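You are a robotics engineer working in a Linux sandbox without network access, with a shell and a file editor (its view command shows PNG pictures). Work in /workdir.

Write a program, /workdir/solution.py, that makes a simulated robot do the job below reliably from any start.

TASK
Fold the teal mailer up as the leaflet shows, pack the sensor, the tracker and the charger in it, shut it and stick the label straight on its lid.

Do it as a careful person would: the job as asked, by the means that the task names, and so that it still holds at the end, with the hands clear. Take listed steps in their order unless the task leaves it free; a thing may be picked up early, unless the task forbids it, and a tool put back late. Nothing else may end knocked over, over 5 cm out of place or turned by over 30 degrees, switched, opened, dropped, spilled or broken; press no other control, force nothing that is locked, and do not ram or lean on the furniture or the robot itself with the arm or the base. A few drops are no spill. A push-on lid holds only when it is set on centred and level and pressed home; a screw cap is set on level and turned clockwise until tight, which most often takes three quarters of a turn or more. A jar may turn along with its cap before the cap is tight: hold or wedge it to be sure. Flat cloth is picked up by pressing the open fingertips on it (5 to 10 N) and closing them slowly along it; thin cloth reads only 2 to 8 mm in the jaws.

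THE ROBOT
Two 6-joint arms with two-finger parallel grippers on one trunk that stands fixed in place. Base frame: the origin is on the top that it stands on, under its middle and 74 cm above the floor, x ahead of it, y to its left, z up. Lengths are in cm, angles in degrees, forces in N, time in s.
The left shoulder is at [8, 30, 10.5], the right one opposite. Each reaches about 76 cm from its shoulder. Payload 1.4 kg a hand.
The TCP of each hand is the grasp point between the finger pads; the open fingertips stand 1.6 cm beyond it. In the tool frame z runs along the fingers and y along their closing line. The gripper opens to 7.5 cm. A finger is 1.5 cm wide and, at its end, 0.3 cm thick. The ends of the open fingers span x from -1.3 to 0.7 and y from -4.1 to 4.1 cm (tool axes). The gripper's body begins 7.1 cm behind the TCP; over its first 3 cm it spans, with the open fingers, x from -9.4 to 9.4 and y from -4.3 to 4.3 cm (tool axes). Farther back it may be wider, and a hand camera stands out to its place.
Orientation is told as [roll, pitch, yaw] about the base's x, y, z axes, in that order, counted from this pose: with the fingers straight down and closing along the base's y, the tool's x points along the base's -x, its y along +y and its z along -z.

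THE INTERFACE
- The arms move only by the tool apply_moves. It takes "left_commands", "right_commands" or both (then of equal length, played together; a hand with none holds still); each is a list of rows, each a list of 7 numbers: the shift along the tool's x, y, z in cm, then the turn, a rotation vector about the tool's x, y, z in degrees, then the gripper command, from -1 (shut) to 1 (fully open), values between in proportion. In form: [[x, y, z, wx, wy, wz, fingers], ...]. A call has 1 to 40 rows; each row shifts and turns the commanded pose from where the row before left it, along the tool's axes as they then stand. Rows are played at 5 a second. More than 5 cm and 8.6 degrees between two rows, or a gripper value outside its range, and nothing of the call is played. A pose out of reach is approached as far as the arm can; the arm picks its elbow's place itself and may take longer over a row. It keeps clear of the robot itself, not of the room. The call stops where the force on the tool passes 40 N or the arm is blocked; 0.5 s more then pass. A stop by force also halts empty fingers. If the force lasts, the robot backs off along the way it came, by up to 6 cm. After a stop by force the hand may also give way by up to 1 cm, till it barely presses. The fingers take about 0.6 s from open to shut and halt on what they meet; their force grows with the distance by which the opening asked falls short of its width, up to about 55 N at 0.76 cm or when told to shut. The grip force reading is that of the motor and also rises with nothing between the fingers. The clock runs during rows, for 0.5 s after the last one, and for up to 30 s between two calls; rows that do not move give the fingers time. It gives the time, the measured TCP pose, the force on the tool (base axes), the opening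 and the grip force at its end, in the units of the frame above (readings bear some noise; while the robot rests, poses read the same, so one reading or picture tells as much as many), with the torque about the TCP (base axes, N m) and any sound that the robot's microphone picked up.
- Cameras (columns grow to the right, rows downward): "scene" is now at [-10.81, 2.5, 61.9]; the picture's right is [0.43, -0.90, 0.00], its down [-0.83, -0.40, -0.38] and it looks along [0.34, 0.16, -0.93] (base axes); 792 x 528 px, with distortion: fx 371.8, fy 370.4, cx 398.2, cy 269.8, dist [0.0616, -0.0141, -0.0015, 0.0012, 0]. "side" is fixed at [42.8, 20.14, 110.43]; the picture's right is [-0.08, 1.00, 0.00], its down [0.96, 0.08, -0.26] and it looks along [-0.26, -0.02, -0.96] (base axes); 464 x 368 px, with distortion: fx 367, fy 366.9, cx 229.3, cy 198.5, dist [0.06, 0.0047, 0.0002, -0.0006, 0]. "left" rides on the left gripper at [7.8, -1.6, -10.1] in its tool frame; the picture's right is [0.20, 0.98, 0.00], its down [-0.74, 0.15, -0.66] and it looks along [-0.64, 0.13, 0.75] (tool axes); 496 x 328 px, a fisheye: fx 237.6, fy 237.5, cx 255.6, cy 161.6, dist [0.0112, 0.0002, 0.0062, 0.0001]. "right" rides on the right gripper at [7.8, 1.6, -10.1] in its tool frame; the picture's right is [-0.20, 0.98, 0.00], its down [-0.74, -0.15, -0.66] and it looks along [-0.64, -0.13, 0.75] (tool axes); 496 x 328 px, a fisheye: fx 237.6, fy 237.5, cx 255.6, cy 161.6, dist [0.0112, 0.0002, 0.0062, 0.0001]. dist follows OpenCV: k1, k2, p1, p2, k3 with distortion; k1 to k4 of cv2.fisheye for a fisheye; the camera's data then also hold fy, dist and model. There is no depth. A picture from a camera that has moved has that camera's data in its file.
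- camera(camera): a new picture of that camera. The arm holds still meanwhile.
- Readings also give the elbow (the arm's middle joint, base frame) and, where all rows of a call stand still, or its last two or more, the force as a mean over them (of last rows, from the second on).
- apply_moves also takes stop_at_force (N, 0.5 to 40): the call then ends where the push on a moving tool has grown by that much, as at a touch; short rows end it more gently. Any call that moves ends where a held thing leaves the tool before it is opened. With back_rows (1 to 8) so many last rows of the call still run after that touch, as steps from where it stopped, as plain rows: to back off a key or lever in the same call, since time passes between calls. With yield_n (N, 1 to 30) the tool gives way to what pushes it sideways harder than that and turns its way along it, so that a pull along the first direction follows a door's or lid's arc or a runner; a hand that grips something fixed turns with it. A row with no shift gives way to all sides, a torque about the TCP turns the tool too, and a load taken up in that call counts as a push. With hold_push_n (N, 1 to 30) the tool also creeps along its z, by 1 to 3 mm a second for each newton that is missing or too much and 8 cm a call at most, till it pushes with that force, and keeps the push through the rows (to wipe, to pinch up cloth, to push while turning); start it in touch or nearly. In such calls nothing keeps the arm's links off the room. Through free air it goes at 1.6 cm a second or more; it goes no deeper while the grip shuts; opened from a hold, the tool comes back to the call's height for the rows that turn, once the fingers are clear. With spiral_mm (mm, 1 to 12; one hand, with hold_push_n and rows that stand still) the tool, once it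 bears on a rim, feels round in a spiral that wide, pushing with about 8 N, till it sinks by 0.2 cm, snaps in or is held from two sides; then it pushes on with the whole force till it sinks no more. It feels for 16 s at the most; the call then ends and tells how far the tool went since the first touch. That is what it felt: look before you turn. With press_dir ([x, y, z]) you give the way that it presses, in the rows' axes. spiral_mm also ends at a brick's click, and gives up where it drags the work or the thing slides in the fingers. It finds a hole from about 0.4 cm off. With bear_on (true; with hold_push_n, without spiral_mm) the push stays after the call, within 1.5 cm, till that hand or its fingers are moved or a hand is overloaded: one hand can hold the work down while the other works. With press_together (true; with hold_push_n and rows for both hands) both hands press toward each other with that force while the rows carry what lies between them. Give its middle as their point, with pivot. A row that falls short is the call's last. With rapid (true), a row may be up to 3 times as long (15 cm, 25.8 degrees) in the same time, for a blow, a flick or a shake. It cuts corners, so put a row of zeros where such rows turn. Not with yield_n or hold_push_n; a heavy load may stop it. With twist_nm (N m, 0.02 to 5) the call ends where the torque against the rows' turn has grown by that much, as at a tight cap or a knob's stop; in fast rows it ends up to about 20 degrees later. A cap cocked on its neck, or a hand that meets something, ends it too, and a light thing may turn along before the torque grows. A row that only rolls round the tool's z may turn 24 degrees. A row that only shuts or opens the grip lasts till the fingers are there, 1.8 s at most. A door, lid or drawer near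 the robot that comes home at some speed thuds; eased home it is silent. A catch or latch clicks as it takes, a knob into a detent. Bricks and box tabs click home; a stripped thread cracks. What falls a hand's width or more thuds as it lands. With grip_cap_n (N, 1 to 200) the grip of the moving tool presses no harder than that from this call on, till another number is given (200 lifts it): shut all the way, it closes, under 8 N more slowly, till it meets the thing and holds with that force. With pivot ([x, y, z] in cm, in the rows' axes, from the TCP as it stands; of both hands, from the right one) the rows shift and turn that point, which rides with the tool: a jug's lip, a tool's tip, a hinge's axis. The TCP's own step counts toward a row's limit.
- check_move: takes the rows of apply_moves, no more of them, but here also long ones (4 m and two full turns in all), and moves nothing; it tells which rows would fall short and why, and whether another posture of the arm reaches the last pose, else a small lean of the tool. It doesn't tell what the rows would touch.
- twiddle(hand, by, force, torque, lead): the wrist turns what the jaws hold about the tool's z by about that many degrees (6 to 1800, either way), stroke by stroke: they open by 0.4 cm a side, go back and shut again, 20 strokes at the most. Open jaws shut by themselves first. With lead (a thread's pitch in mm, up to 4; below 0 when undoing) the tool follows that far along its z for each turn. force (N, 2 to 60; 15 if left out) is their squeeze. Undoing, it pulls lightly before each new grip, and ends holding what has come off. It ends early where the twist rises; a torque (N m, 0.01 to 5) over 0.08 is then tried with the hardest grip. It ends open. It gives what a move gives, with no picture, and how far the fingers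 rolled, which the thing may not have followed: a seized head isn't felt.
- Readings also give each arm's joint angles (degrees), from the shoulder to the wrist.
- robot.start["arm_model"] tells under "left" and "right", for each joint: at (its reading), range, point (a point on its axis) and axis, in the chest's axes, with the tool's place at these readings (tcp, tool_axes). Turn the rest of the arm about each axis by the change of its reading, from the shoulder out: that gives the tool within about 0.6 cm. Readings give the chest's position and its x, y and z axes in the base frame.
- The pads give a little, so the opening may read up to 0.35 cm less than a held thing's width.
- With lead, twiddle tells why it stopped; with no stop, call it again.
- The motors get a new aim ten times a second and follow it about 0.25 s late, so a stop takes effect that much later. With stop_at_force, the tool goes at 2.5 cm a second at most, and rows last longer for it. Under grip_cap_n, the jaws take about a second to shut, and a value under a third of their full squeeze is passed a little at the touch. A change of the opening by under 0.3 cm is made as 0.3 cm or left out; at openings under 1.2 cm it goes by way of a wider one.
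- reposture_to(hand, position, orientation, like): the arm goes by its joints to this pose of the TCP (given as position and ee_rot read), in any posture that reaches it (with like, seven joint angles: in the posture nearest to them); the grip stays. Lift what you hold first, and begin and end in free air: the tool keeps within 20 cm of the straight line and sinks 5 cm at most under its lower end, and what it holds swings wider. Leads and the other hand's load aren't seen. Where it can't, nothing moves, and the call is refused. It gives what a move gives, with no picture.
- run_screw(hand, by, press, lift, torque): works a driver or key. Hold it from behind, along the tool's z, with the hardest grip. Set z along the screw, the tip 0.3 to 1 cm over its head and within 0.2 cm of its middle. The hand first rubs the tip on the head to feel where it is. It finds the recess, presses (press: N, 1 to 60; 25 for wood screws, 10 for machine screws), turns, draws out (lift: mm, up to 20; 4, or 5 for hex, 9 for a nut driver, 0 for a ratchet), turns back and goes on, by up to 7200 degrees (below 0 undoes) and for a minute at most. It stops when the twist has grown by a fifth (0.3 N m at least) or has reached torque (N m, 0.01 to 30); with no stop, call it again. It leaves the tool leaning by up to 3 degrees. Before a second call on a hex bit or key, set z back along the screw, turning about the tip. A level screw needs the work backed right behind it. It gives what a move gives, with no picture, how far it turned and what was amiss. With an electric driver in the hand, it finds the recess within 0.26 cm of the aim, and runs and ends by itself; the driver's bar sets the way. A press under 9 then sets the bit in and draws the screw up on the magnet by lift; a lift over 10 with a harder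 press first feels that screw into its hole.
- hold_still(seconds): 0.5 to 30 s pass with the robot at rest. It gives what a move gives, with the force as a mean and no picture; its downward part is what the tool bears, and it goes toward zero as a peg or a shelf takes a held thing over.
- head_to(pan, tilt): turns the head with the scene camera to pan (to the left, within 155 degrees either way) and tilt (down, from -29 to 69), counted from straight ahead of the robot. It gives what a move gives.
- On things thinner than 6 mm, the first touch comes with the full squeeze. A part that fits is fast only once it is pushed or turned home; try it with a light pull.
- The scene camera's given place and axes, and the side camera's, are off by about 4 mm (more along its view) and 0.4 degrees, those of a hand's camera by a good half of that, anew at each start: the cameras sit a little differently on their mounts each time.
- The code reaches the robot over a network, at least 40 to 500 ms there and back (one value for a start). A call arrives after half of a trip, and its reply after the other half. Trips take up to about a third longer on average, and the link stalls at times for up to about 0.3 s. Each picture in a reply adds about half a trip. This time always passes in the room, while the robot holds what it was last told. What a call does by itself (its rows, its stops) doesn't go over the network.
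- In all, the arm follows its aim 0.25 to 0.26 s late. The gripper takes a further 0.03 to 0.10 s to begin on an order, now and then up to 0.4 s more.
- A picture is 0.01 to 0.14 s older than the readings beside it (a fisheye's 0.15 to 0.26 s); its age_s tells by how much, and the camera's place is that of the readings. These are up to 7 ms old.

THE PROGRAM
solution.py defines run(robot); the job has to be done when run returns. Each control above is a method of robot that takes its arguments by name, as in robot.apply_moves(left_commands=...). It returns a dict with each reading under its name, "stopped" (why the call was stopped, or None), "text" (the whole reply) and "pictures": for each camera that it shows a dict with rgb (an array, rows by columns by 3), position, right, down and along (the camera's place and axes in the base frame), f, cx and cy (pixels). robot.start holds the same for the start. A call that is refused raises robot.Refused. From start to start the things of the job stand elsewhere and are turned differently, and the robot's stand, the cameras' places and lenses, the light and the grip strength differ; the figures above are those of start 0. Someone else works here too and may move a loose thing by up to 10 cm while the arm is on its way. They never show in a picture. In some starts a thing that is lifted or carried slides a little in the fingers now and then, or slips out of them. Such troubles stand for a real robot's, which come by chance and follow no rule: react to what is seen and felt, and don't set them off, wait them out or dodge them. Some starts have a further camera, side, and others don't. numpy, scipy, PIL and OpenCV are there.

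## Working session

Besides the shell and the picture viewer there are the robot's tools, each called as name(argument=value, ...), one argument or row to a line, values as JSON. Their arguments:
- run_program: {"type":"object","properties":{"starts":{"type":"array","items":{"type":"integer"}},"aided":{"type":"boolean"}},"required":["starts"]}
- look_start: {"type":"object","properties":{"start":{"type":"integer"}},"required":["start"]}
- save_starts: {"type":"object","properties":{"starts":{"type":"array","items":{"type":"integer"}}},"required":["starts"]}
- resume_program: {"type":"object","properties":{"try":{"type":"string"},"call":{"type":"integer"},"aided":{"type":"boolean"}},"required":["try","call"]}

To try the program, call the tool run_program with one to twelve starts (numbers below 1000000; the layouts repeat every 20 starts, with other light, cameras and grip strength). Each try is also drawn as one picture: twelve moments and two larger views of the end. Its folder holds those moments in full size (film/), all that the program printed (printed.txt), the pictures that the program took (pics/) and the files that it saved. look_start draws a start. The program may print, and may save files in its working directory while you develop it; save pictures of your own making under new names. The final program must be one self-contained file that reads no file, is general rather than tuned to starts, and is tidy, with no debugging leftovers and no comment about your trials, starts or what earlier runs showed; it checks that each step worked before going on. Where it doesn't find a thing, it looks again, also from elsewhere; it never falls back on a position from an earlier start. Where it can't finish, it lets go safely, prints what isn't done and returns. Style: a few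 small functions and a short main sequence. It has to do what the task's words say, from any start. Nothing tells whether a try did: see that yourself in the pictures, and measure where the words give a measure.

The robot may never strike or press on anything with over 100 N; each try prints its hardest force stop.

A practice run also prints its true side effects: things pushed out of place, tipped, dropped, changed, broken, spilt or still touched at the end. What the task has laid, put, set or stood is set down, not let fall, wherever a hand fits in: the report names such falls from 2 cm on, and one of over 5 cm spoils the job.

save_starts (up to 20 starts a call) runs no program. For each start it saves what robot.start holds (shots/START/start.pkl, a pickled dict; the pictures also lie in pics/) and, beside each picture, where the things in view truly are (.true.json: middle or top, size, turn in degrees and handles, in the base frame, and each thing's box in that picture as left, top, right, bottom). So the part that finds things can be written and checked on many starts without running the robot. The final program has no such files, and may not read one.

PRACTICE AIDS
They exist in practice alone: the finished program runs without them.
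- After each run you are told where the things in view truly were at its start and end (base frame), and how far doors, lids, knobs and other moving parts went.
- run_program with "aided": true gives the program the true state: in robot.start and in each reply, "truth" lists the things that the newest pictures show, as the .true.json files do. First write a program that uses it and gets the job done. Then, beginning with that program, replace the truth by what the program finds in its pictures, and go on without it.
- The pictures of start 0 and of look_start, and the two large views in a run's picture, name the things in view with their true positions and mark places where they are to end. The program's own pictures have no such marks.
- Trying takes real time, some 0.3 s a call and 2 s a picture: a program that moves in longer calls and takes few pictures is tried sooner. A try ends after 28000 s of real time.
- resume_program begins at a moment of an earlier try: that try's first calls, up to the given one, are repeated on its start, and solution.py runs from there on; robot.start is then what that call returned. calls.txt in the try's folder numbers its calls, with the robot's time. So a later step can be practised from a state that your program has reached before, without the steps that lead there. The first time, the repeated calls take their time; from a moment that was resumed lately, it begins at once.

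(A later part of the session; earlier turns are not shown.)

```bash
cd /workdir; ls dev dev/old; wc -l dev/*.py
```

```text
dev:
allv.pkl
build.sh
calib.pkl
core.py
data.py
dbg.py
exp.py
f1.py
f2.py
f3.py
f4.py
fd.py
find.py
flat.py
fold.py
g1.py
g2.py
g3.py
g4.py
geo.py
harness.py
job.py
kin.py
kinjob.py
label.py
lib0.py
lid.py
main.py
mj.py
mock.py
montage.py
mt.py
off.py
old
pack.py
pr.sh
see.py
steps.py
sysid.py
t1.py
t10.py
t11.py
t12.py
t13.py
t14.py
t15.py
t16.py
t17.py
t18.py
t19.py
t2.py
t20.py
t21.py
t22.py
t23.py
t24.py
t25.py
t26.py
t27.py
t28.py
t29.py
t3.py
t30.py
t4.py
t5.py
t6.py
t7.py
t8.py
t9.py
tc.py
te.py
tm.py
tv.py
v1.py
v2.py
v3.py
v4.py

dev/old:
core.py
exp.py
find.py
harness.py
kinjob.py
label.py
lid.py
pack.py
steps.py
   337 dev/core.py
    11 dev/data.py
    22 dev/dbg.py
    25 dev/exp.py
    14 dev/f1.py
    13 dev/f2.py
    24 dev/f3.py
    22 dev/f4.py
    39 dev/fd.py
   187 dev/find.py
    40 dev/flat.py
    72 dev/fold.py
    50 dev/g1.py
    22 dev/g2.py
    46 dev/g3.py
    44 dev/g4.py
    42 dev/geo.py
   108 dev/harness.py
   120 dev/job.py
    35 dev/kin.py
    36 dev/kinjob.py
   111 dev/label.py
    73 dev/lib0.py
    94 dev/lid.py
    19 dev/main.py
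    22 dev/mj.py
   167 dev/mock.py
    17 dev/montage.py
    15 dev/mt.py
    15 dev/off.py
   107 dev/pack.py
   162 dev/see.py
   217 dev/steps.py
    19 dev/sysid.py
    20 dev/t1.py
    13 dev/t10.py
    23 dev/t11.py
    31 dev/t12.py
     8 dev/t13.py
    30 dev/t14.py
    20 dev/t15.py
     7 dev/t16.py
     8 dev/t17.py
    15 dev/t18.py
     8 dev/t19.py
    16 dev/t2.py
    15 dev/t20.py
     3 dev/t21.py
     5 dev/t22.py
    17 dev/t23.py
    30 dev/t24.py
    13 dev/t25.py
    31 dev/t26.py
    20 dev/t27.py
     8 dev/t28.py
     8 dev/t29.py
    24 dev/t3.py
    21 dev/t30.py
    20 dev/t4.py
    14 dev/t5.py
     7 dev/t6.py
    12 dev/t7.py
     6 dev/t8.py
    20 dev/t9.py
    23 dev/tc.py
     9 dev/te.py
    30 dev/tm.py
    19 dev/tv.py
    12 dev/v1.py
    14 dev/v2.py
     4 dev/v3.py
     7 dev/v4.py
  2938 total
```

```bash
cd /workdir/dev; cat core.py
```

```text
import re
from contextlib import suppress

import cv2
import numpy as np
from scipy.ndimage import map_coordinates
from scipy.optimize import least_squares
from scipy.spatial.transform import Rotation

X, Y, Z = np.eye(3)
DOWN = np.diag([-1.0, 1.0, -1.0])
TIP = np.array([-0.15, 0.0, 1.6])
JOINTS = [0, 1, 3, 4, 5, 6]
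STIFFNESS = np.array([80.0, 80.0, 80.0, 10.0, 10.0, 10.0])
FRICTION = np.radians([0.45, 0.85, 0.95, 0.8, 0.85, 0.8])
SAG = np.radians([0, 0.003, 0.008, 0.04, 0.075, 0.02])
OPEN = 7.5
HULL = np.array([(x, y * s, z) for s in (-1, 1) for x, y, z in
                 [(9.4, 2.9, -11.3), (9.4, 2.9, -14.1), (-9.4, 4.3, -7.2), (0.8, 4.3, -7.2), (-7.7, 3.3, -19.0)]])
BALLS = np.array([(8.0, 1.7, -12.8, 1.9), (3.4, 1.0, -11.7, 1.7), (-4.3, 0, -12.0, 3.0), (-4.3, 0, -16.3, 3.1),
                  (-6.5, 0, -20.4, 3.8), (0, 0, -1.0, 1.0), (-2.0, 0, -4.5, 2.3)]
                 + [(x, y, -8.2, 1.7) for x in (-8.5, -4.3, 0.0) for y in (-4.6, 4.6)])
MAST = np.array([(0, 0, 0), (-10.8, 0, 62)])


class Stuck(Exception):
    """A step could not be done."""


def unit(v):
    v = np.asarray(v, float)
    return v / np.linalg.norm(v)


def spin(w):
    return cv2.Rodrigues(np.asarray(w, float))[0]


def turn(axis, degrees):
    return spin(unit(axis) * np.radians(degrees))


def turn_of(R):
    return cv2.Rodrigues(R)[0].ravel()


def off_segment(points, a, b):
    share = np.clip((points - a) @ (b - a) / ((b - a) @ (b - a)), 0, 1)
    return np.linalg.norm(points - a - share[:, None] * (b - a), axis=1)


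def hand(yaw, tilt=0.0, roll=0.0):
    """Tool axes: heading, fingers tilted toward the heading, then leaned to its left."""
    return turn(Z, yaw) @ turn(X, roll) @ turn(Y, -tilt) @ DOWN


def pointing(along, camera):
    """Tool axes with the fingers along one direction and the camera's side toward another."""
    z = unit(along)
    y = unit(np.cross(z, camera))
    return np.c_[np.cross(y, z), y, z]


class Aim:
    """Where the fingertips should be, with the opening and the force they should exert."""

    def __init__(self, p, R, gap=0.0, force=(0, 0, 0)):
        self.p, self.R, self.gap, self.force = np.asarray(p, float), R, gap, np.asarray(force, float)

    def but(self, by=(0, 0, 0), **changes):
        fields = {"p": self.p + by, "R": self.R, "gap": self.gap, "force": self.force}
        return Aim(**{**fields, **changes})

    def toward(self, other, t):
        R = spin(turn_of(other.R @ self.R.T) * t) @ self.R
        return Aim(self.p + (other.p - self.p) * t, R, self.gap + (other.gap - self.gap) * t,
                   self.force + (other.force - self.force) * t)


class Arm:
    """Kinematics of one arm, with the joint zero errors and the friction of its soft joints."""

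    def __init__(self, start, name):
        model, chest = start["arm_model"][name], np.array([0.0, 0.0, 10.5])
        self.name, self.side = name, 1 if name == "left" else -1
        self.home = np.radians(model["at"])[JOINTS]
        self.limits = np.radians(model["range"])[JOINTS]
        self.points = np.array(model["point"])[JOINTS] + chest
        self.axes = np.array([unit(model["axis"][j]) for j in JOINTS])
        self.tool = Rotation.from_matrix(np.array(model["tool_axes"]).T).as_matrix()
        self.tip = np.array(model["tcp"]) + chest + self.tool @ TIP
        self.zero, self.mount, self.base = np.zeros(6), np.zeros(6), np.zeros(3)
        self.trim = np.zeros(6)
        self.way = np.zeros(6)
        self.read(start)
        self.resync()

    def chain(self, q):
        R, t, points, axes = np.eye(3), np.zeros(3), [], []
        for point, axis, angle in zip(self.points, self.axes, q - self.home):
            points.append(R @ point + t)
            axes.append(R @ axis)
            step = spin(axis * angle)
            t, R = t + R @ (point - step @ point), R @ step
        return R @ self.tip + t, R @ self.tool, np.array(points), np.array(axes)

    def forward(self, q):
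        p, R, points, axes = self.chain(q)
        return p, R, np.vstack([np.cross(axes, p - points).T, 15 * axes.T])

    def balls(self, q):
        """Centres and radii of balls that fill the hand."""
        p, R, _, _ = self.chain(q)
        return p + BALLS[:, :3] * (1, -self.side, 1) @ R.T, BALLS[:, 3]

    def body(self):
        """Balls that cover the whole arm as it stands."""
        (centres, radii), points = self.balls(self.bent()), self.chain(self.bent())[2]
        links = np.vstack([np.linspace(a, b, 8) for a, b in zip([points[0] - 8 * Z, *points[:4]], points[:5])])
        plate = points[0] * (1, 1, 0) + np.outer((-7, 7), Y)
        return np.vstack([centres, links, plate]), np.r_[radii, np.full(len(links), 4.5), 3, 3]

    def clearance(self, q):
        """How far the hand keeps from its own arm and from the mast."""
        (centres, radii), points = self.balls(q), self.chain(q)[2]
        gaps = [off_segment(centres, points[0] - 10 * Z, points[0] + 5.5 * Z) - 5, off_segment(centres, *points[1:3]) - 4.8,
                off_segment(centres, *MAST) - 3.3, np.linalg.norm(centres + 3 * Z, axis=1) - 7.5]
        return (np.array(gaps) - radii).min()

    def inverse(self, p, R, q, margin=0.0):
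        low, high = (self.limits + self.zero[:, None] + np.radians([margin, -margin])).T
        for _ in range(60):
            at, axes, jacobian = self.forward(q)
            error = np.r_[p - at, 15 * turn_of(R @ axes.T)]
            if np.linalg.norm(error) < 0.005:
                break
            weight = np.array([1, 1, 1, 0.3, 0.3, 0.3])
            free = np.ones(6)
            for _ in range(2):
                J = jacobian * weight[:, None] * free
                step = J.T @ np.linalg.solve(J @ J.T + 0.05 * np.eye(6), error * weight)
                free = free * ~(((q <= low) & (step < 0)) | ((q >= high) & (step > 0)))
            if np.abs(step).max() < 1e-4:
                break
            q = np.clip(q + step * min(1, 0.3 / np.abs(step).max()), low, high)
        return q, np.linalg.norm(error)

    def read(self, reply):
        self.q = np.radians(reply[self.name + "_joint angles"])[JOINTS]
        R = Rotation.from_euler("xyz", reply[self.name + "_ee_rot"], degrees=True).as_matrix() @ DOWN
        self.told = (np.array(reply[self.name + "_position"]) + R @ TIP, R)
        self.gap = reply[self.name + "_gripper_width"]
        self.force = np.array(reply[self.name + "_ft_force"])  # DEV

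    def sag(self, q):
        """How far the weight of the hand bends each joint beyond what its motor reads."""
        _, R, jacobian = self.forward(q)
        return -SAG * (jacobian[2] + np.cross(-11 * R[:, 2], Z) @ jacobian[3:] / 15)

    def bent(self):
        return self.q + self.zero + self.sag(self.q)

    def pose(self):
        p, R, _ = self.forward(self.bent())
        return p + self.base, R

    def solve(self, aim, margin=1.5):
        return self.inverse(aim.p - self.base, aim.R, self.goal, margin)

    def posture(self, aim, margin=3.0):
        """Joint angles for an aim, wherever the arm is now, and by how much they miss it."""
        seed = self.home.copy()
        seed[0] = self.axes[0, 2] * np.arctan2(*(aim.p - 12 * aim.R[:, 2] - self.points[0])[1::-1])
        seed[5] -= self.axes[5] @ self.tool[:, 2] * turn_of(aim.R.T @ self.forward(seed)[1])[2]
        return self.inverse(aim.p - self.base, aim.R, seed, margin)

    def reaches(self, aims, room=0.7):
        """Whether the hand gets to each aim, clear of the table, the mast and its own arm."""
        for aim in aims:
            q, miss = self.posture(aim)
            if miss > 0.1 or (aim.p + HULL @ aim.R.T)[:, 2].min() < 0.7 or self.clearance(q) < room:
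                return False
        return True

    def swing(self, aim, obstacles):
        """Joint angles on the way to an aim, bulging up and out as far as it takes to keep clear."""
        def room(q):
            centres, radii = self.balls(q)
            near = np.linalg.norm(centres[:, None] - obstacles, axis=2).min(1, initial=99) - radii
            return min(self.clearance(q), near.min(), (centres[:, 2] - radii).min(), 2.5)

        end = self.posture(aim)[0]
        high = self.posture(Aim((42, 30 * self.side, 26), hand(0, 35)))[0]
        t = np.linspace(0, 1, int(np.degrees(np.abs(end - self.goal).max()) / 7) + 6)[1:, None]
        straight, wanted = self.goal + t * (end - self.goal), min(room(self.goal), room(end)) - 0.2
        bulge = (high - straight) * (0, 1, 1, 1, 1, 0) * np.sin(np.pi * t) ** 0.6
        share = max(np.arange(0, 1.01, 0.125), key=lambda k: min(wanted, *map(room, straight + k * bulge)) - 0.1 * k)
        return straight + share * bulge

    def resync(self):
        self.sent, self.goal = self.told, self.bent()
        self.aim = Aim(*self.pose(), gap=self.aim.gap if hasattr(self, "aim") else OPEN)

    def command(self, aim):
        """The pose to send so that the hand comes to lie at the aim and exerts its force."""
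        goal, _ = self.solve(aim)
        self.worst = max(getattr(self, 'worst', 0), self.solve(aim)[1])  # DEV
        self.way = np.clip(self.way + (goal - self.goal) / np.radians(0.15), -1, 1)
        self.goal, self.aim = goal, aim
        load = self.forward(goal)[2][:3].T @ aim.force / 100 / STIFFNESS
        q = goal - self.zero - self.sag(goal) + self.way * FRICTION + self.trim + load
        return self.forward(np.clip(q, *(self.limits + np.radians([0.3, -0.3])).T))[:2]

    def row(self, pose, share):
        """The row that takes the command by this share of its way to the pose."""
        (p0, R0), (p1, R1) = self.sent, pose
        shift, w = (p1 - R1 @ TIP - p0 + R0 @ TIP) * share, turn_of(R0.T @ R1) * share
        self.sent = p0 + shift + R0 @ (spin(w) @ TIP - TIP), R0 @ spin(w)
        return np.r_[R0.T @ shift, np.degrees(w), np.clip(2 * self.aim.gap / OPEN - 1, -1, 1)].tolist()


def steps(a, b, stride, swing):
    return int(np.ceil(max(1e-6, np.linalg.norm(a[0] - b[0]) / stride, np.degrees(np.linalg.norm(turn_of(a[1].T @ b[1]))) / swing)))


class Rig:
    """Both arms and their motion."""

    def __init__(self, robot):
        self.robot, self.clicks, self.obstacles = robot, 0, np.zeros((0, 3))
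        self.arms = self.left, self.right = Arm(robot.start, "left"), Arm(robot.start, "right")

    def note(self, reply):
        """Take in a reply's readings, and tell why the call was cut short, if it was."""
        self.clicks += str(reply.get("heard")).count("click")
        short = " ".join(f"{name}: {reply[name]}" for name in reply if "out of reach" in name)
        for arm in self.arms:
            arm.read(reply)
            if reply["stopped"] or f"{arm.name} hand" in short:
                arm.resync()
        return reply["stopped"] or short

    def wait(self, seconds):
        self.note(self.robot.hold_still(seconds=seconds))

    def play(self, ticks):
        """Send the arms through these aims, a row or more for each; tells how many were begun, and what cut it."""
        rows = []
        for count, tick in enumerate(ticks, 1):
            poses = {arm: arm.command(aim) for arm, aim in tick.items()}
            for left in range(max(steps(arm.sent, pose, 4.6, 8.5) for arm, pose in poses.items()), 0, -1):
                rows.append((count, {arm: (arm.row(pose, 1 / left), arm.sent, arm.goal, arm.aim) for arm, pose in poses.items()}))
        for arm in ticks[0]:  # DEV
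            if arm.worst > 0.3: print('     ? IK', arm.name, round(arm.worst, 1), np.degrees(arm.goal).round())  # DEV
            arm.worst = 0  # DEV
        for first in range(0, len(rows), 40):
            chunk = rows[first:first + 40]
            reply = self.robot.apply_moves(**{f"{arm.name}_commands": [row[arm][0] for _, row in chunk] for arm in ticks[0]})
            last = re.search(r"row (\d+)", reply["stopped"] or " ".join(reply[name] for name in reply if "out of reach" in name))
            begun, states = chunk[min(int(last[1]), len(chunk)) - 1 if last else -1]
            for arm, state in states.items():
                _, arm.sent, arm.goal, arm.aim = state
            cut = self.note(reply)
            if cut:
                return begun, cut
        return len(ticks), None

    def move(self, paths, speed=15.0, rest=0):
        """Lead each arm through its list of aims, in step with the other, at speed cm/s."""
        paths = {arm: [arm.aim] + (path if isinstance(path, list) else [path]) for arm, path in paths.items()}
        pressing = {arm: arm.aim for arm in self.arms if arm.aim.force.any()}
        ticks = []
        for k in range(1, max(map(len, paths.values()))):
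            legs = {arm: (path[min(k - 1, len(path) - 1)], path[min(k, len(path) - 1)]) for arm, path in paths.items()}
            count = max(steps((a.p, a.R), (b.p, b.R), speed / 5, 7.0) for a, b in legs.values())
            ticks += [{arm: a.toward(b, i / count) for arm, (a, b) in legs.items()} for i in range(1, count + 1)]
        ticks += ticks[-1:] * rest
        for cuts in range(9):
            begun, cut = self.play(ticks)
            if not cut or ("out of reach" in cut and begun == len(ticks)):
                return
            if "left the tool" not in cut and "out of reach" not in cut:
                break
            ticks = [{**pressing, **tick} for tick in ticks[min(begun + cuts // 3, len(ticks) - 1):]]
        raise Stuck(f"the arm was held up ({cut})")

    def travel(self, aims, rest=0):
        """Swing the arms by their joints to these aims."""
        swings = {arm: arm.swing(aim, self.obstacles) for arm, aim in aims.items()}
        self.move({arm: [Aim(p + arm.base, R, aims[arm].gap) for p, R, _ in map(arm.forward, qs)] for arm, qs in swings.items()}, 20, rest)

    def guide(self, arm, aims, speed=8.0, drift=(0, 0, 0)):
        """Go through the aims one by one, making up for the lag, but not where the hand presses hard."""
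        for aim in aims:
            self.move({arm: aim.but(by=drift)}, speed)
            lag = aim.p - arm.pose()[0]
            if np.linalg.norm(aim.force) > 7:
                lag -= unit(aim.force) * (unit(aim.force) @ lag)
            drift = np.clip(drift + 0.7 * lag, -2.5, 2.5)
        return drift

    def settle(self, arms, tolerance=0.2, tries=3):
        """In free air, trim the commands until the joints stand at their goals."""
        for _ in range(tries):
            off = [arm for arm in arms if np.linalg.norm(arm.forward(arm.bent())[0] - arm.forward(arm.goal)[0]) > tolerance]
            if not off:
                return
            for arm in off:
                error = arm.goal - arm.bent()
                short = (error * arm.way > 0) | (np.abs(error) < np.radians(0.15))
                arm.trim = np.clip(arm.trim + np.where(short, error, 0.5 * error), -0.02, 0.02)
                arm.way = np.where(short, arm.way, np.sign(error))
            self.move({arm: arm.aim for arm in off}, rest=1)

    def lift(self, *arms, by=8.0, gap=None):
        """Take the force off and go straight up."""
        loose = {arm: arm.aim.but(force=(0, 0, 0), gap=arm.aim.gap if gap is None else gap) for arm in arms}
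        self.move({arm: [aim, aim, aim.but(by=by * Z)] for arm, aim in loose.items()})

    def aside(self, *arms):
        """Take the hands out of the way and out of the picture."""
        aims = {arm: Aim((33, 34 * arm.side, 13), hand(0, 10), arm.aim.gap) for arm in arms or self.arms}
        aims = {arm: aim for arm, aim in aims.items() if np.linalg.norm(arm.aim.p - aim.p) > 1}
        if aims:
            self.travel(aims)

    def let_go(self):
        """Set down what a hand carries, loosen the grips and draw back from the work."""
        for arm in self.arms:
            here = Aim(*arm.pose(), arm.aim.gap)
            if arm.gap > arm.aim.gap + 3:
                here = here.but(p=(*here.p[:2], 0.7))
            loose = here.but(gap=min(OPEN, arm.gap + 2))
            back = loose.but(by=-3 * loose.R[:, 2])
            if here.p[2] < 12.5 or arm.aim.force.any():
                with suppress(Stuck):
                    self.move({arm: [here, loose, loose, loose, back, back.but(by=max(2, 10 - back.p[2]) * Z)]}, speed=8)
```

```bash
cd /workdir/dev; cat see.py fold.py
```

```text
from core import *

HALF_OUTLINE = [(11.93, 0), (11.93, 9.48), (11.75, 9.6), (11.7, 12.2), (10.25, 14.6), (5.65, 14.6), (5.65, 16.12),
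                (5.35, 16.3), (5.05, 23.0), (-5.05, 23.0), (-5.35, 16.3), (-5.65, 16.12), (-5.65, 14.6),
                (-10.25, 14.6), (-11.7, 12.2), (-11.75, 9.6), (-11.95, 8.9), (-12.3, 9.6), (-13.0, 11.0),
                (-14.6, 12.6), (-16.9, 14.1), (-20.4, 14.1), (-22.2, 8.8), (-23.0, 8.65), (-23.0, 8.3),
                (-26.6, 8.3), (-27.6, 8.0), (-28.35, 7.3), (-28.65, 6.3), (-28.65, 0)]


class View:
    """A picture with its lens and its place; axes holds right, down and along as columns."""

    def __init__(self, picture):
        self.rgb = picture["rgb"]
        self.place = np.array(picture["position"], float)
        self.axes = np.array([picture["right"], picture["down"], picture["along"]], float).T
        self.K = np.array([[picture["f"], 0, picture["cx"]], [0, picture["fy"], picture["cy"]], [0, 0, 1]])
        self.dist, self.fisheye = np.array(picture["dist"], float), picture["model"] == "fisheye"

    def project(self, points):
        x, y, z = np.moveaxis((np.asarray(points, float) - self.place) @ self.axes, -1, 0)
        k = self.dist
        if self.fisheye:
            r = np.hypot(x, y) + 1e-9
            t = np.minimum(np.arctan2(r, z), 1.7)
            scale = t * (1 + k[0] * t ** 2 + k[1] * t ** 4 + k[2] * t ** 6 + k[3] * t ** 8) / r
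            u, v = x * scale, y * scale
        else:
            x, y = x / np.maximum(z, 1e-3), y / np.maximum(z, 1e-3)
            r = np.minimum(x * x + y * y, 2.5)
            scale = 1 + k[0] * r + k[1] * r ** 2 + k[4] * r ** 3
            u = x * scale + 2 * k[2] * x * y + k[3] * (r + 2 * x * x)
            v = y * scale + k[2] * (r + 2 * y * y) + 2 * k[3] * x * y
        return np.stack([self.K[0, 0] * u + self.K[0, 2], self.K[1, 1] * v + self.K[1, 2]], -1)

    def rays(self, pixels):
        """Directions in the camera's own axes."""
        undo = cv2.fisheye.undistortPoints if self.fisheye else cv2.undistortPoints
        flat = undo(np.asarray(pixels, float).reshape(-1, 1, 2), self.K, self.dist).reshape(-1, 2)
        rays = np.c_[flat, np.ones(len(flat))]
        return rays / np.linalg.norm(rays, axis=1, keepdims=True)

    def plan(self, xs, ys, z):
        """The picture as seen from above on the level z, with x down the rows."""
        grid = np.stack([*np.meshgrid(xs, ys, indexing="ij"), np.full((len(xs), len(ys)), z)], -1)
        at = self.project(grid).astype(np.float32)
        return cv2.remap(self.rgb, at[..., 0], at[..., 1], cv2.INTER_CUBIC)


def tealness(rgb):
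    r, g, b = np.moveaxis(cv2.GaussianBlur(rgb.astype(np.float32), (0, 0), 0.7), -1, 0)
    return np.minimum(g, b + 0.15 * g) - r


def card_border(view):
    """Pixels where the teal card ends against something that is not the dark robot."""
    teal, level = tealness(view.rgb), view.rgb.max(2).astype(np.float32)
    sure = cv2.morphologyEx(((teal > 0.25 * level) & (teal > 14)).astype(np.uint8), cv2.MORPH_OPEN, np.ones((3, 3)))
    count, labels, stats, _ = cv2.connectedComponentsWithStats(sure)
    big = np.isin(labels, 1 + np.nonzero(stats[1:, 4] > 0.2 * stats[1:, 4].max(initial=1))[0]).astype(np.uint8)
    contours = cv2.findContours(big, cv2.RETR_EXTERNAL, cv2.CHAIN_APPROX_NONE)[0]
    pixels = np.vstack([np.zeros((0, 2))] + [c[::3, 0] for c in contours])
    slope = np.gradient(cv2.GaussianBlur(big.astype(np.float32), (0, 0), 2))
    out = -np.stack([map_coordinates(s, pixels.T[::-1], order=1) for s in slope[::-1]], -1)
    out /= np.linalg.norm(out, axis=1, keepdims=True) + 1e-9
    offsets = np.arange(-4, 6.01, 0.5)
    line = (pixels[:, None] + offsets[:, None] * out[:, None]).T[::-1]
    profile, light = (map_coordinates(image, line, order=1, cval=np.nan).T for image in (teal, level))
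    inner, outer = profile[:, :2].mean(1), profile[:, -3:].mean(1)
    share = np.clip((profile - outer[:, None]) / (inner - outer + 1e-9)[:, None], 0, 1)
    good = (outer < 0.3 * inner) & (light[:, -3:].mean(1) > 0.55 * light[:, :2].mean(1))
    return (pixels + out * (offsets[0] - 0.25 + 0.5 * share.sum(1))[:, None])[good]


def outline_field():
    """Signed distance to the flat blank's outline, 20 cells a centimetre, from u = -40 and v = 0."""
    inside = np.zeros((1300, 700), np.uint8)
    corners = (np.array(HALF_OUTLINE)[:, ::-1] + [0, 40]) * 20
    cv2.fillPoly(inside, [np.round(corners * 16).astype(np.int32)], 1, shift=4)
    out, within = (cv2.distanceTransform(mask, cv2.DIST_L2, 0) for mask in (1 - inside, inside))
    return cv2.GaussianBlur((out - within + inside - 0.5).astype(float) / 20, (0, 0), 1)


OUTLINE = outline_field()


def off_outline(place, axes, rays, pose):
    """By what angle each ray misses the outline of the flat blank that lies at pose (x, y, yaw)."""
    rays = rays @ axes.T
    reach = (0.25 - place[2]) / np.minimum(rays[:, 2], -0.05)
    u, v, _ = ((place + rays * reach[:, None] - [pose[0], pose[1], 0]) @ turn(Z, pose[2])).T
    miss = map_coordinates(OUTLINE, [(u + 40) * 20, np.abs(v) * 20], order=1, mode="nearest")
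    return miss / reach * np.sqrt(np.maximum(-rays[:, 2], 0.05))


def find_flat(view):
    """Pose of the flat blank by search over the table."""
    rays = view.rays(card_border(view))
    down = rays @ view.axes.T
    spots = view.place + down * (-view.place[2] / down[:, 2:])
    rays = rays[spots[:, 0] > -12]
    if len(rays) < 60:
        return None
    middle = np.median(spots[spots[:, 0] > -12], 0)
    fits = [least_squares(lambda pose: off_outline(view.place, view.axes, rays, pose) * 60,
                          [*(middle + turn(Z, yaw) @ [4, 0, 0])[:2], yaw], loss="cauchy", f_scale=0.7, x_scale=[1, 1, 3])
            for yaw in range(-75, 76, 15)]
    best = min(fits, key=lambda fit: fit.cost)
    return best.x if np.mean(np.abs(best.fun) < 0.5) > 0.5 else None


def robust_fit(misses, first, spread, widths, trust=0.2):
    """Gauss-Newton steps that heed only misses of about each width, and keep near the first guess."""
    x = np.array(first, float)
    for width in widths:
        miss = misses(x)
        slopes = np.stack([(misses(x + step) - miss) * 500 for step in np.diag(spread) / 500], 1)
        weights = trust / min(width, 2 * widths[-1]) ** 2 / (1 + (miss / width) ** 2) ** 2
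        normal = slopes.T @ (slopes * weights[:, None]) + np.eye(len(x))
        x -= spread * np.linalg.solve(normal, slopes.T @ (weights * miss) + (x - first) / spread)
    return x


def shifted(place, axes, error):
    return place + axes @ error[:3], axes @ spin(np.radians(error[3:]))


def adjust(arm, errors):
    """Take on an arm's errors: joint zeros, camera mount and what is left of its base's shift."""
    arm.zero, arm.mount = np.radians(errors[:6]), errors[6:12]
    (p0, R0, _), (p, R, _) = arm.forward(arm.home), arm.forward(arm.home + arm.zero)
    arm.base = errors[12:] + (p0 - R0 @ TIP) - (p - R @ TIP)


def hand_camera(arm, view, q):
    """Where a hand's camera truly was when the joints read q."""
    (p0, R0, _), (p, R, _) = arm.forward(q), arm.forward(q + arm.zero + arm.sag(q))
    return shifted(p + arm.base + R @ R0.T @ (view.place - p0), R @ R0.T @ view.axes, arm.mount)


def calibrate(arms, scene, shots, pose):
    """Fit the errors of both arms and of the scene camera to pictures of the flat blank."""
    rays = [view.rays(card_border(view)) for view in [scene] + [view for _, view, _ in shots]]
    spread = np.r_[[9.0] * 3, [0.35] * 6, ([0.3] * 3 + [3.0] * 3 + [0.2] * 6 + [0.2] * 3) * 2]

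    def misses(x):
        for arm, errors in zip(arms, x[9:].reshape(2, -1)):
            adjust(arm, errors)
        cameras = [shifted(scene.place, scene.axes, x[3:9])] + [hand_camera(*shot) for shot in shots]
        return np.concatenate([off_outline(*camera, r, x[:3]) for camera, r in zip(cameras, rays)])

    x = robust_fit(misses, np.r_[pose, np.zeros(36)], spread, np.geomspace(0.07, 0.003, 24))
    return x, misses(x)


def find_edge(view):
    """How far ahead the grey table ends above the brown floor."""
    xs = np.arange(28, 41, 0.05)
    plan = view.plan(xs, np.arange(-30, 22, 0.4), 0)
    r, _, b = np.moveaxis(cv2.GaussianBlur(plan.astype(np.float32), (1, 0), 0, sigmaY=3), -1, 0)
    fall = -np.gradient(b, axis=0) * (tealness(plan).max(0) < 14) * (r[-30:].mean(0) > 1.3 * b[-30:].mean(0))
    return float(np.median(xs[fall.argmax(0)][fall.max(0) > 0.6 * fall.max()]))
from core import *


def wrapped(degrees, period=360):
    return (degrees + period / 2) % period - period / 2


class Frame:
    """A thing's axes on the table: u to its front, v to the side that is worked on (the left if side is 1), z up."""

    def __init__(self, x, y, yaw, side=1):
        self.x, self.y, self.yaw, self.side = x, y, yaw, side
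        self.axes = turn(Z, yaw) * [1, side, 1]

    def on(self, side):
        return Frame(self.x, self.y, self.yaw, side)

    def at(self, p):
        return self.axes @ p + [self.x, self.y, 0]

    def local(self, p):
        return self.axes.T @ (p - self.at((0, 0, 0)))

    def differs(self, other, distance, degrees):
        return np.hypot(self.x - other.x, self.y - other.y) > distance or abs(wrapped(self.yaw - other.yaw)) > degrees

    def aim(self, p, R, gap=0.0, force=(0, 0, 0), finger=None):
        """An aim told in this frame; with finger, p is the tip of the finger that lies that way."""
        if finger is not None:
            p = p - np.sign(R[:, 1] @ finger) * R[:, 1] * gap / 2
        return Aim(self.at(p), self.axes @ R * [1, self.side, 1], gap, self.axes @ force)


def way(heading, dip):
    """A direction by its heading and its angle below the level."""
    heading, dip = np.radians([heading, dip])
    return np.array([np.cos(heading) * np.cos(dip), np.sin(heading) * np.cos(dip), -np.sin(dip)])


HALF_PANELS = {
    "outer": ("floor", [(5.65, 9.82), (5.65, 16.12), (-5.65, 16.12), (-5.65, 9.82)]),
    "top": ("outer", [(5.5, 16.12), (5.35, 16.8), (-5.35, 16.8), (-5.5, 16.12)]),
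    "inner": ("top", [(5.35, 16.8), (5.05, 23.0), (-5.05, 23.0), (-5.35, 16.8)]),
    "front ear": ("front", [(11.75, 9.48), (11.7, 12.2), (10.25, 14.6), (5.9, 14.6), (5.9, 9.48)]),
    "back ear": ("back", [(-5.9, 9.48), (-5.9, 14.6), (-10.25, 14.6), (-11.7, 12.2), (-11.75, 9.48)]),
    "wing": ("lid", [(-11.95, 8.65), (-12.3, 9.6), (-13, 11), (-14.6, 12.6), (-16.9, 14.1), (-20.4, 14.1), (-22.25, 8.65)])}
PANELS = {
    "floor": (None, [(5.65, 9.82), (-5.65, 9.82), (-5.65, -9.82), (5.65, -9.82)]),
    "front": ("floor", [(5.65, -9.48), (11.93, -9.48), (11.93, -1.3), (11.0, 0), (11.93, 1.3), (11.93, 9.48), (5.65, 9.48)]),
    "back": ("floor", [(-5.65, 9.48), (-11.95, 9.48), (-11.95, -9.48), (-5.65, -9.48)]),
    "lid": ("back", [(-11.95, 8.65), (-23, 8.65), (-23, -8.65), (-11.95, -8.65)]),
    "tuck": ("lid", [(-23, 8.3), (-26.6, 8.3), (-27.6, 8), (-28.35, 7.3), (-28.65, 6.3),
                     (-28.65, -6.3), (-28.35, -7.3), (-27.6, -8), (-26.6, -8.3), (-23, -8.3)]),
    **{(name, side): ((parent, side) if parent in HALF_PANELS else parent, [(u, v * side) for u, v in outline[::side]])
       for side in (1, -1) for name, (parent, outline) in HALF_PANELS.items()}}


def panels(box, folds):
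    """Corners and normal of each panel, with every crease folded up by its angle in folds."""
    placed, shapes = {None: (box.on(1).axes, box.at((0, 0, 0)))}, {}
    for name, (parent, outline) in PANELS.items():
        (R, t), corners = placed[parent], np.c_[outline, np.full(len(outline), 0.15)]
        fold = turn(corners[0] - corners[-1], folds.get(name, 0))
        R, t = placed[name] = R @ fold, t + R @ (corners[0] - fold @ corners[0])
        shapes[name] = corners @ R.T + t, R[:, 2]
    return shapes


def rim(box, folds):
    """Points along the edges of all panels."""
    return np.vstack([np.linspace(a, b, int(np.linalg.norm(a - b) / 1.5) + 2)
                      for corners, _ in panels(box, folds).values() for a, b in zip(corners, corners[1:])])
```

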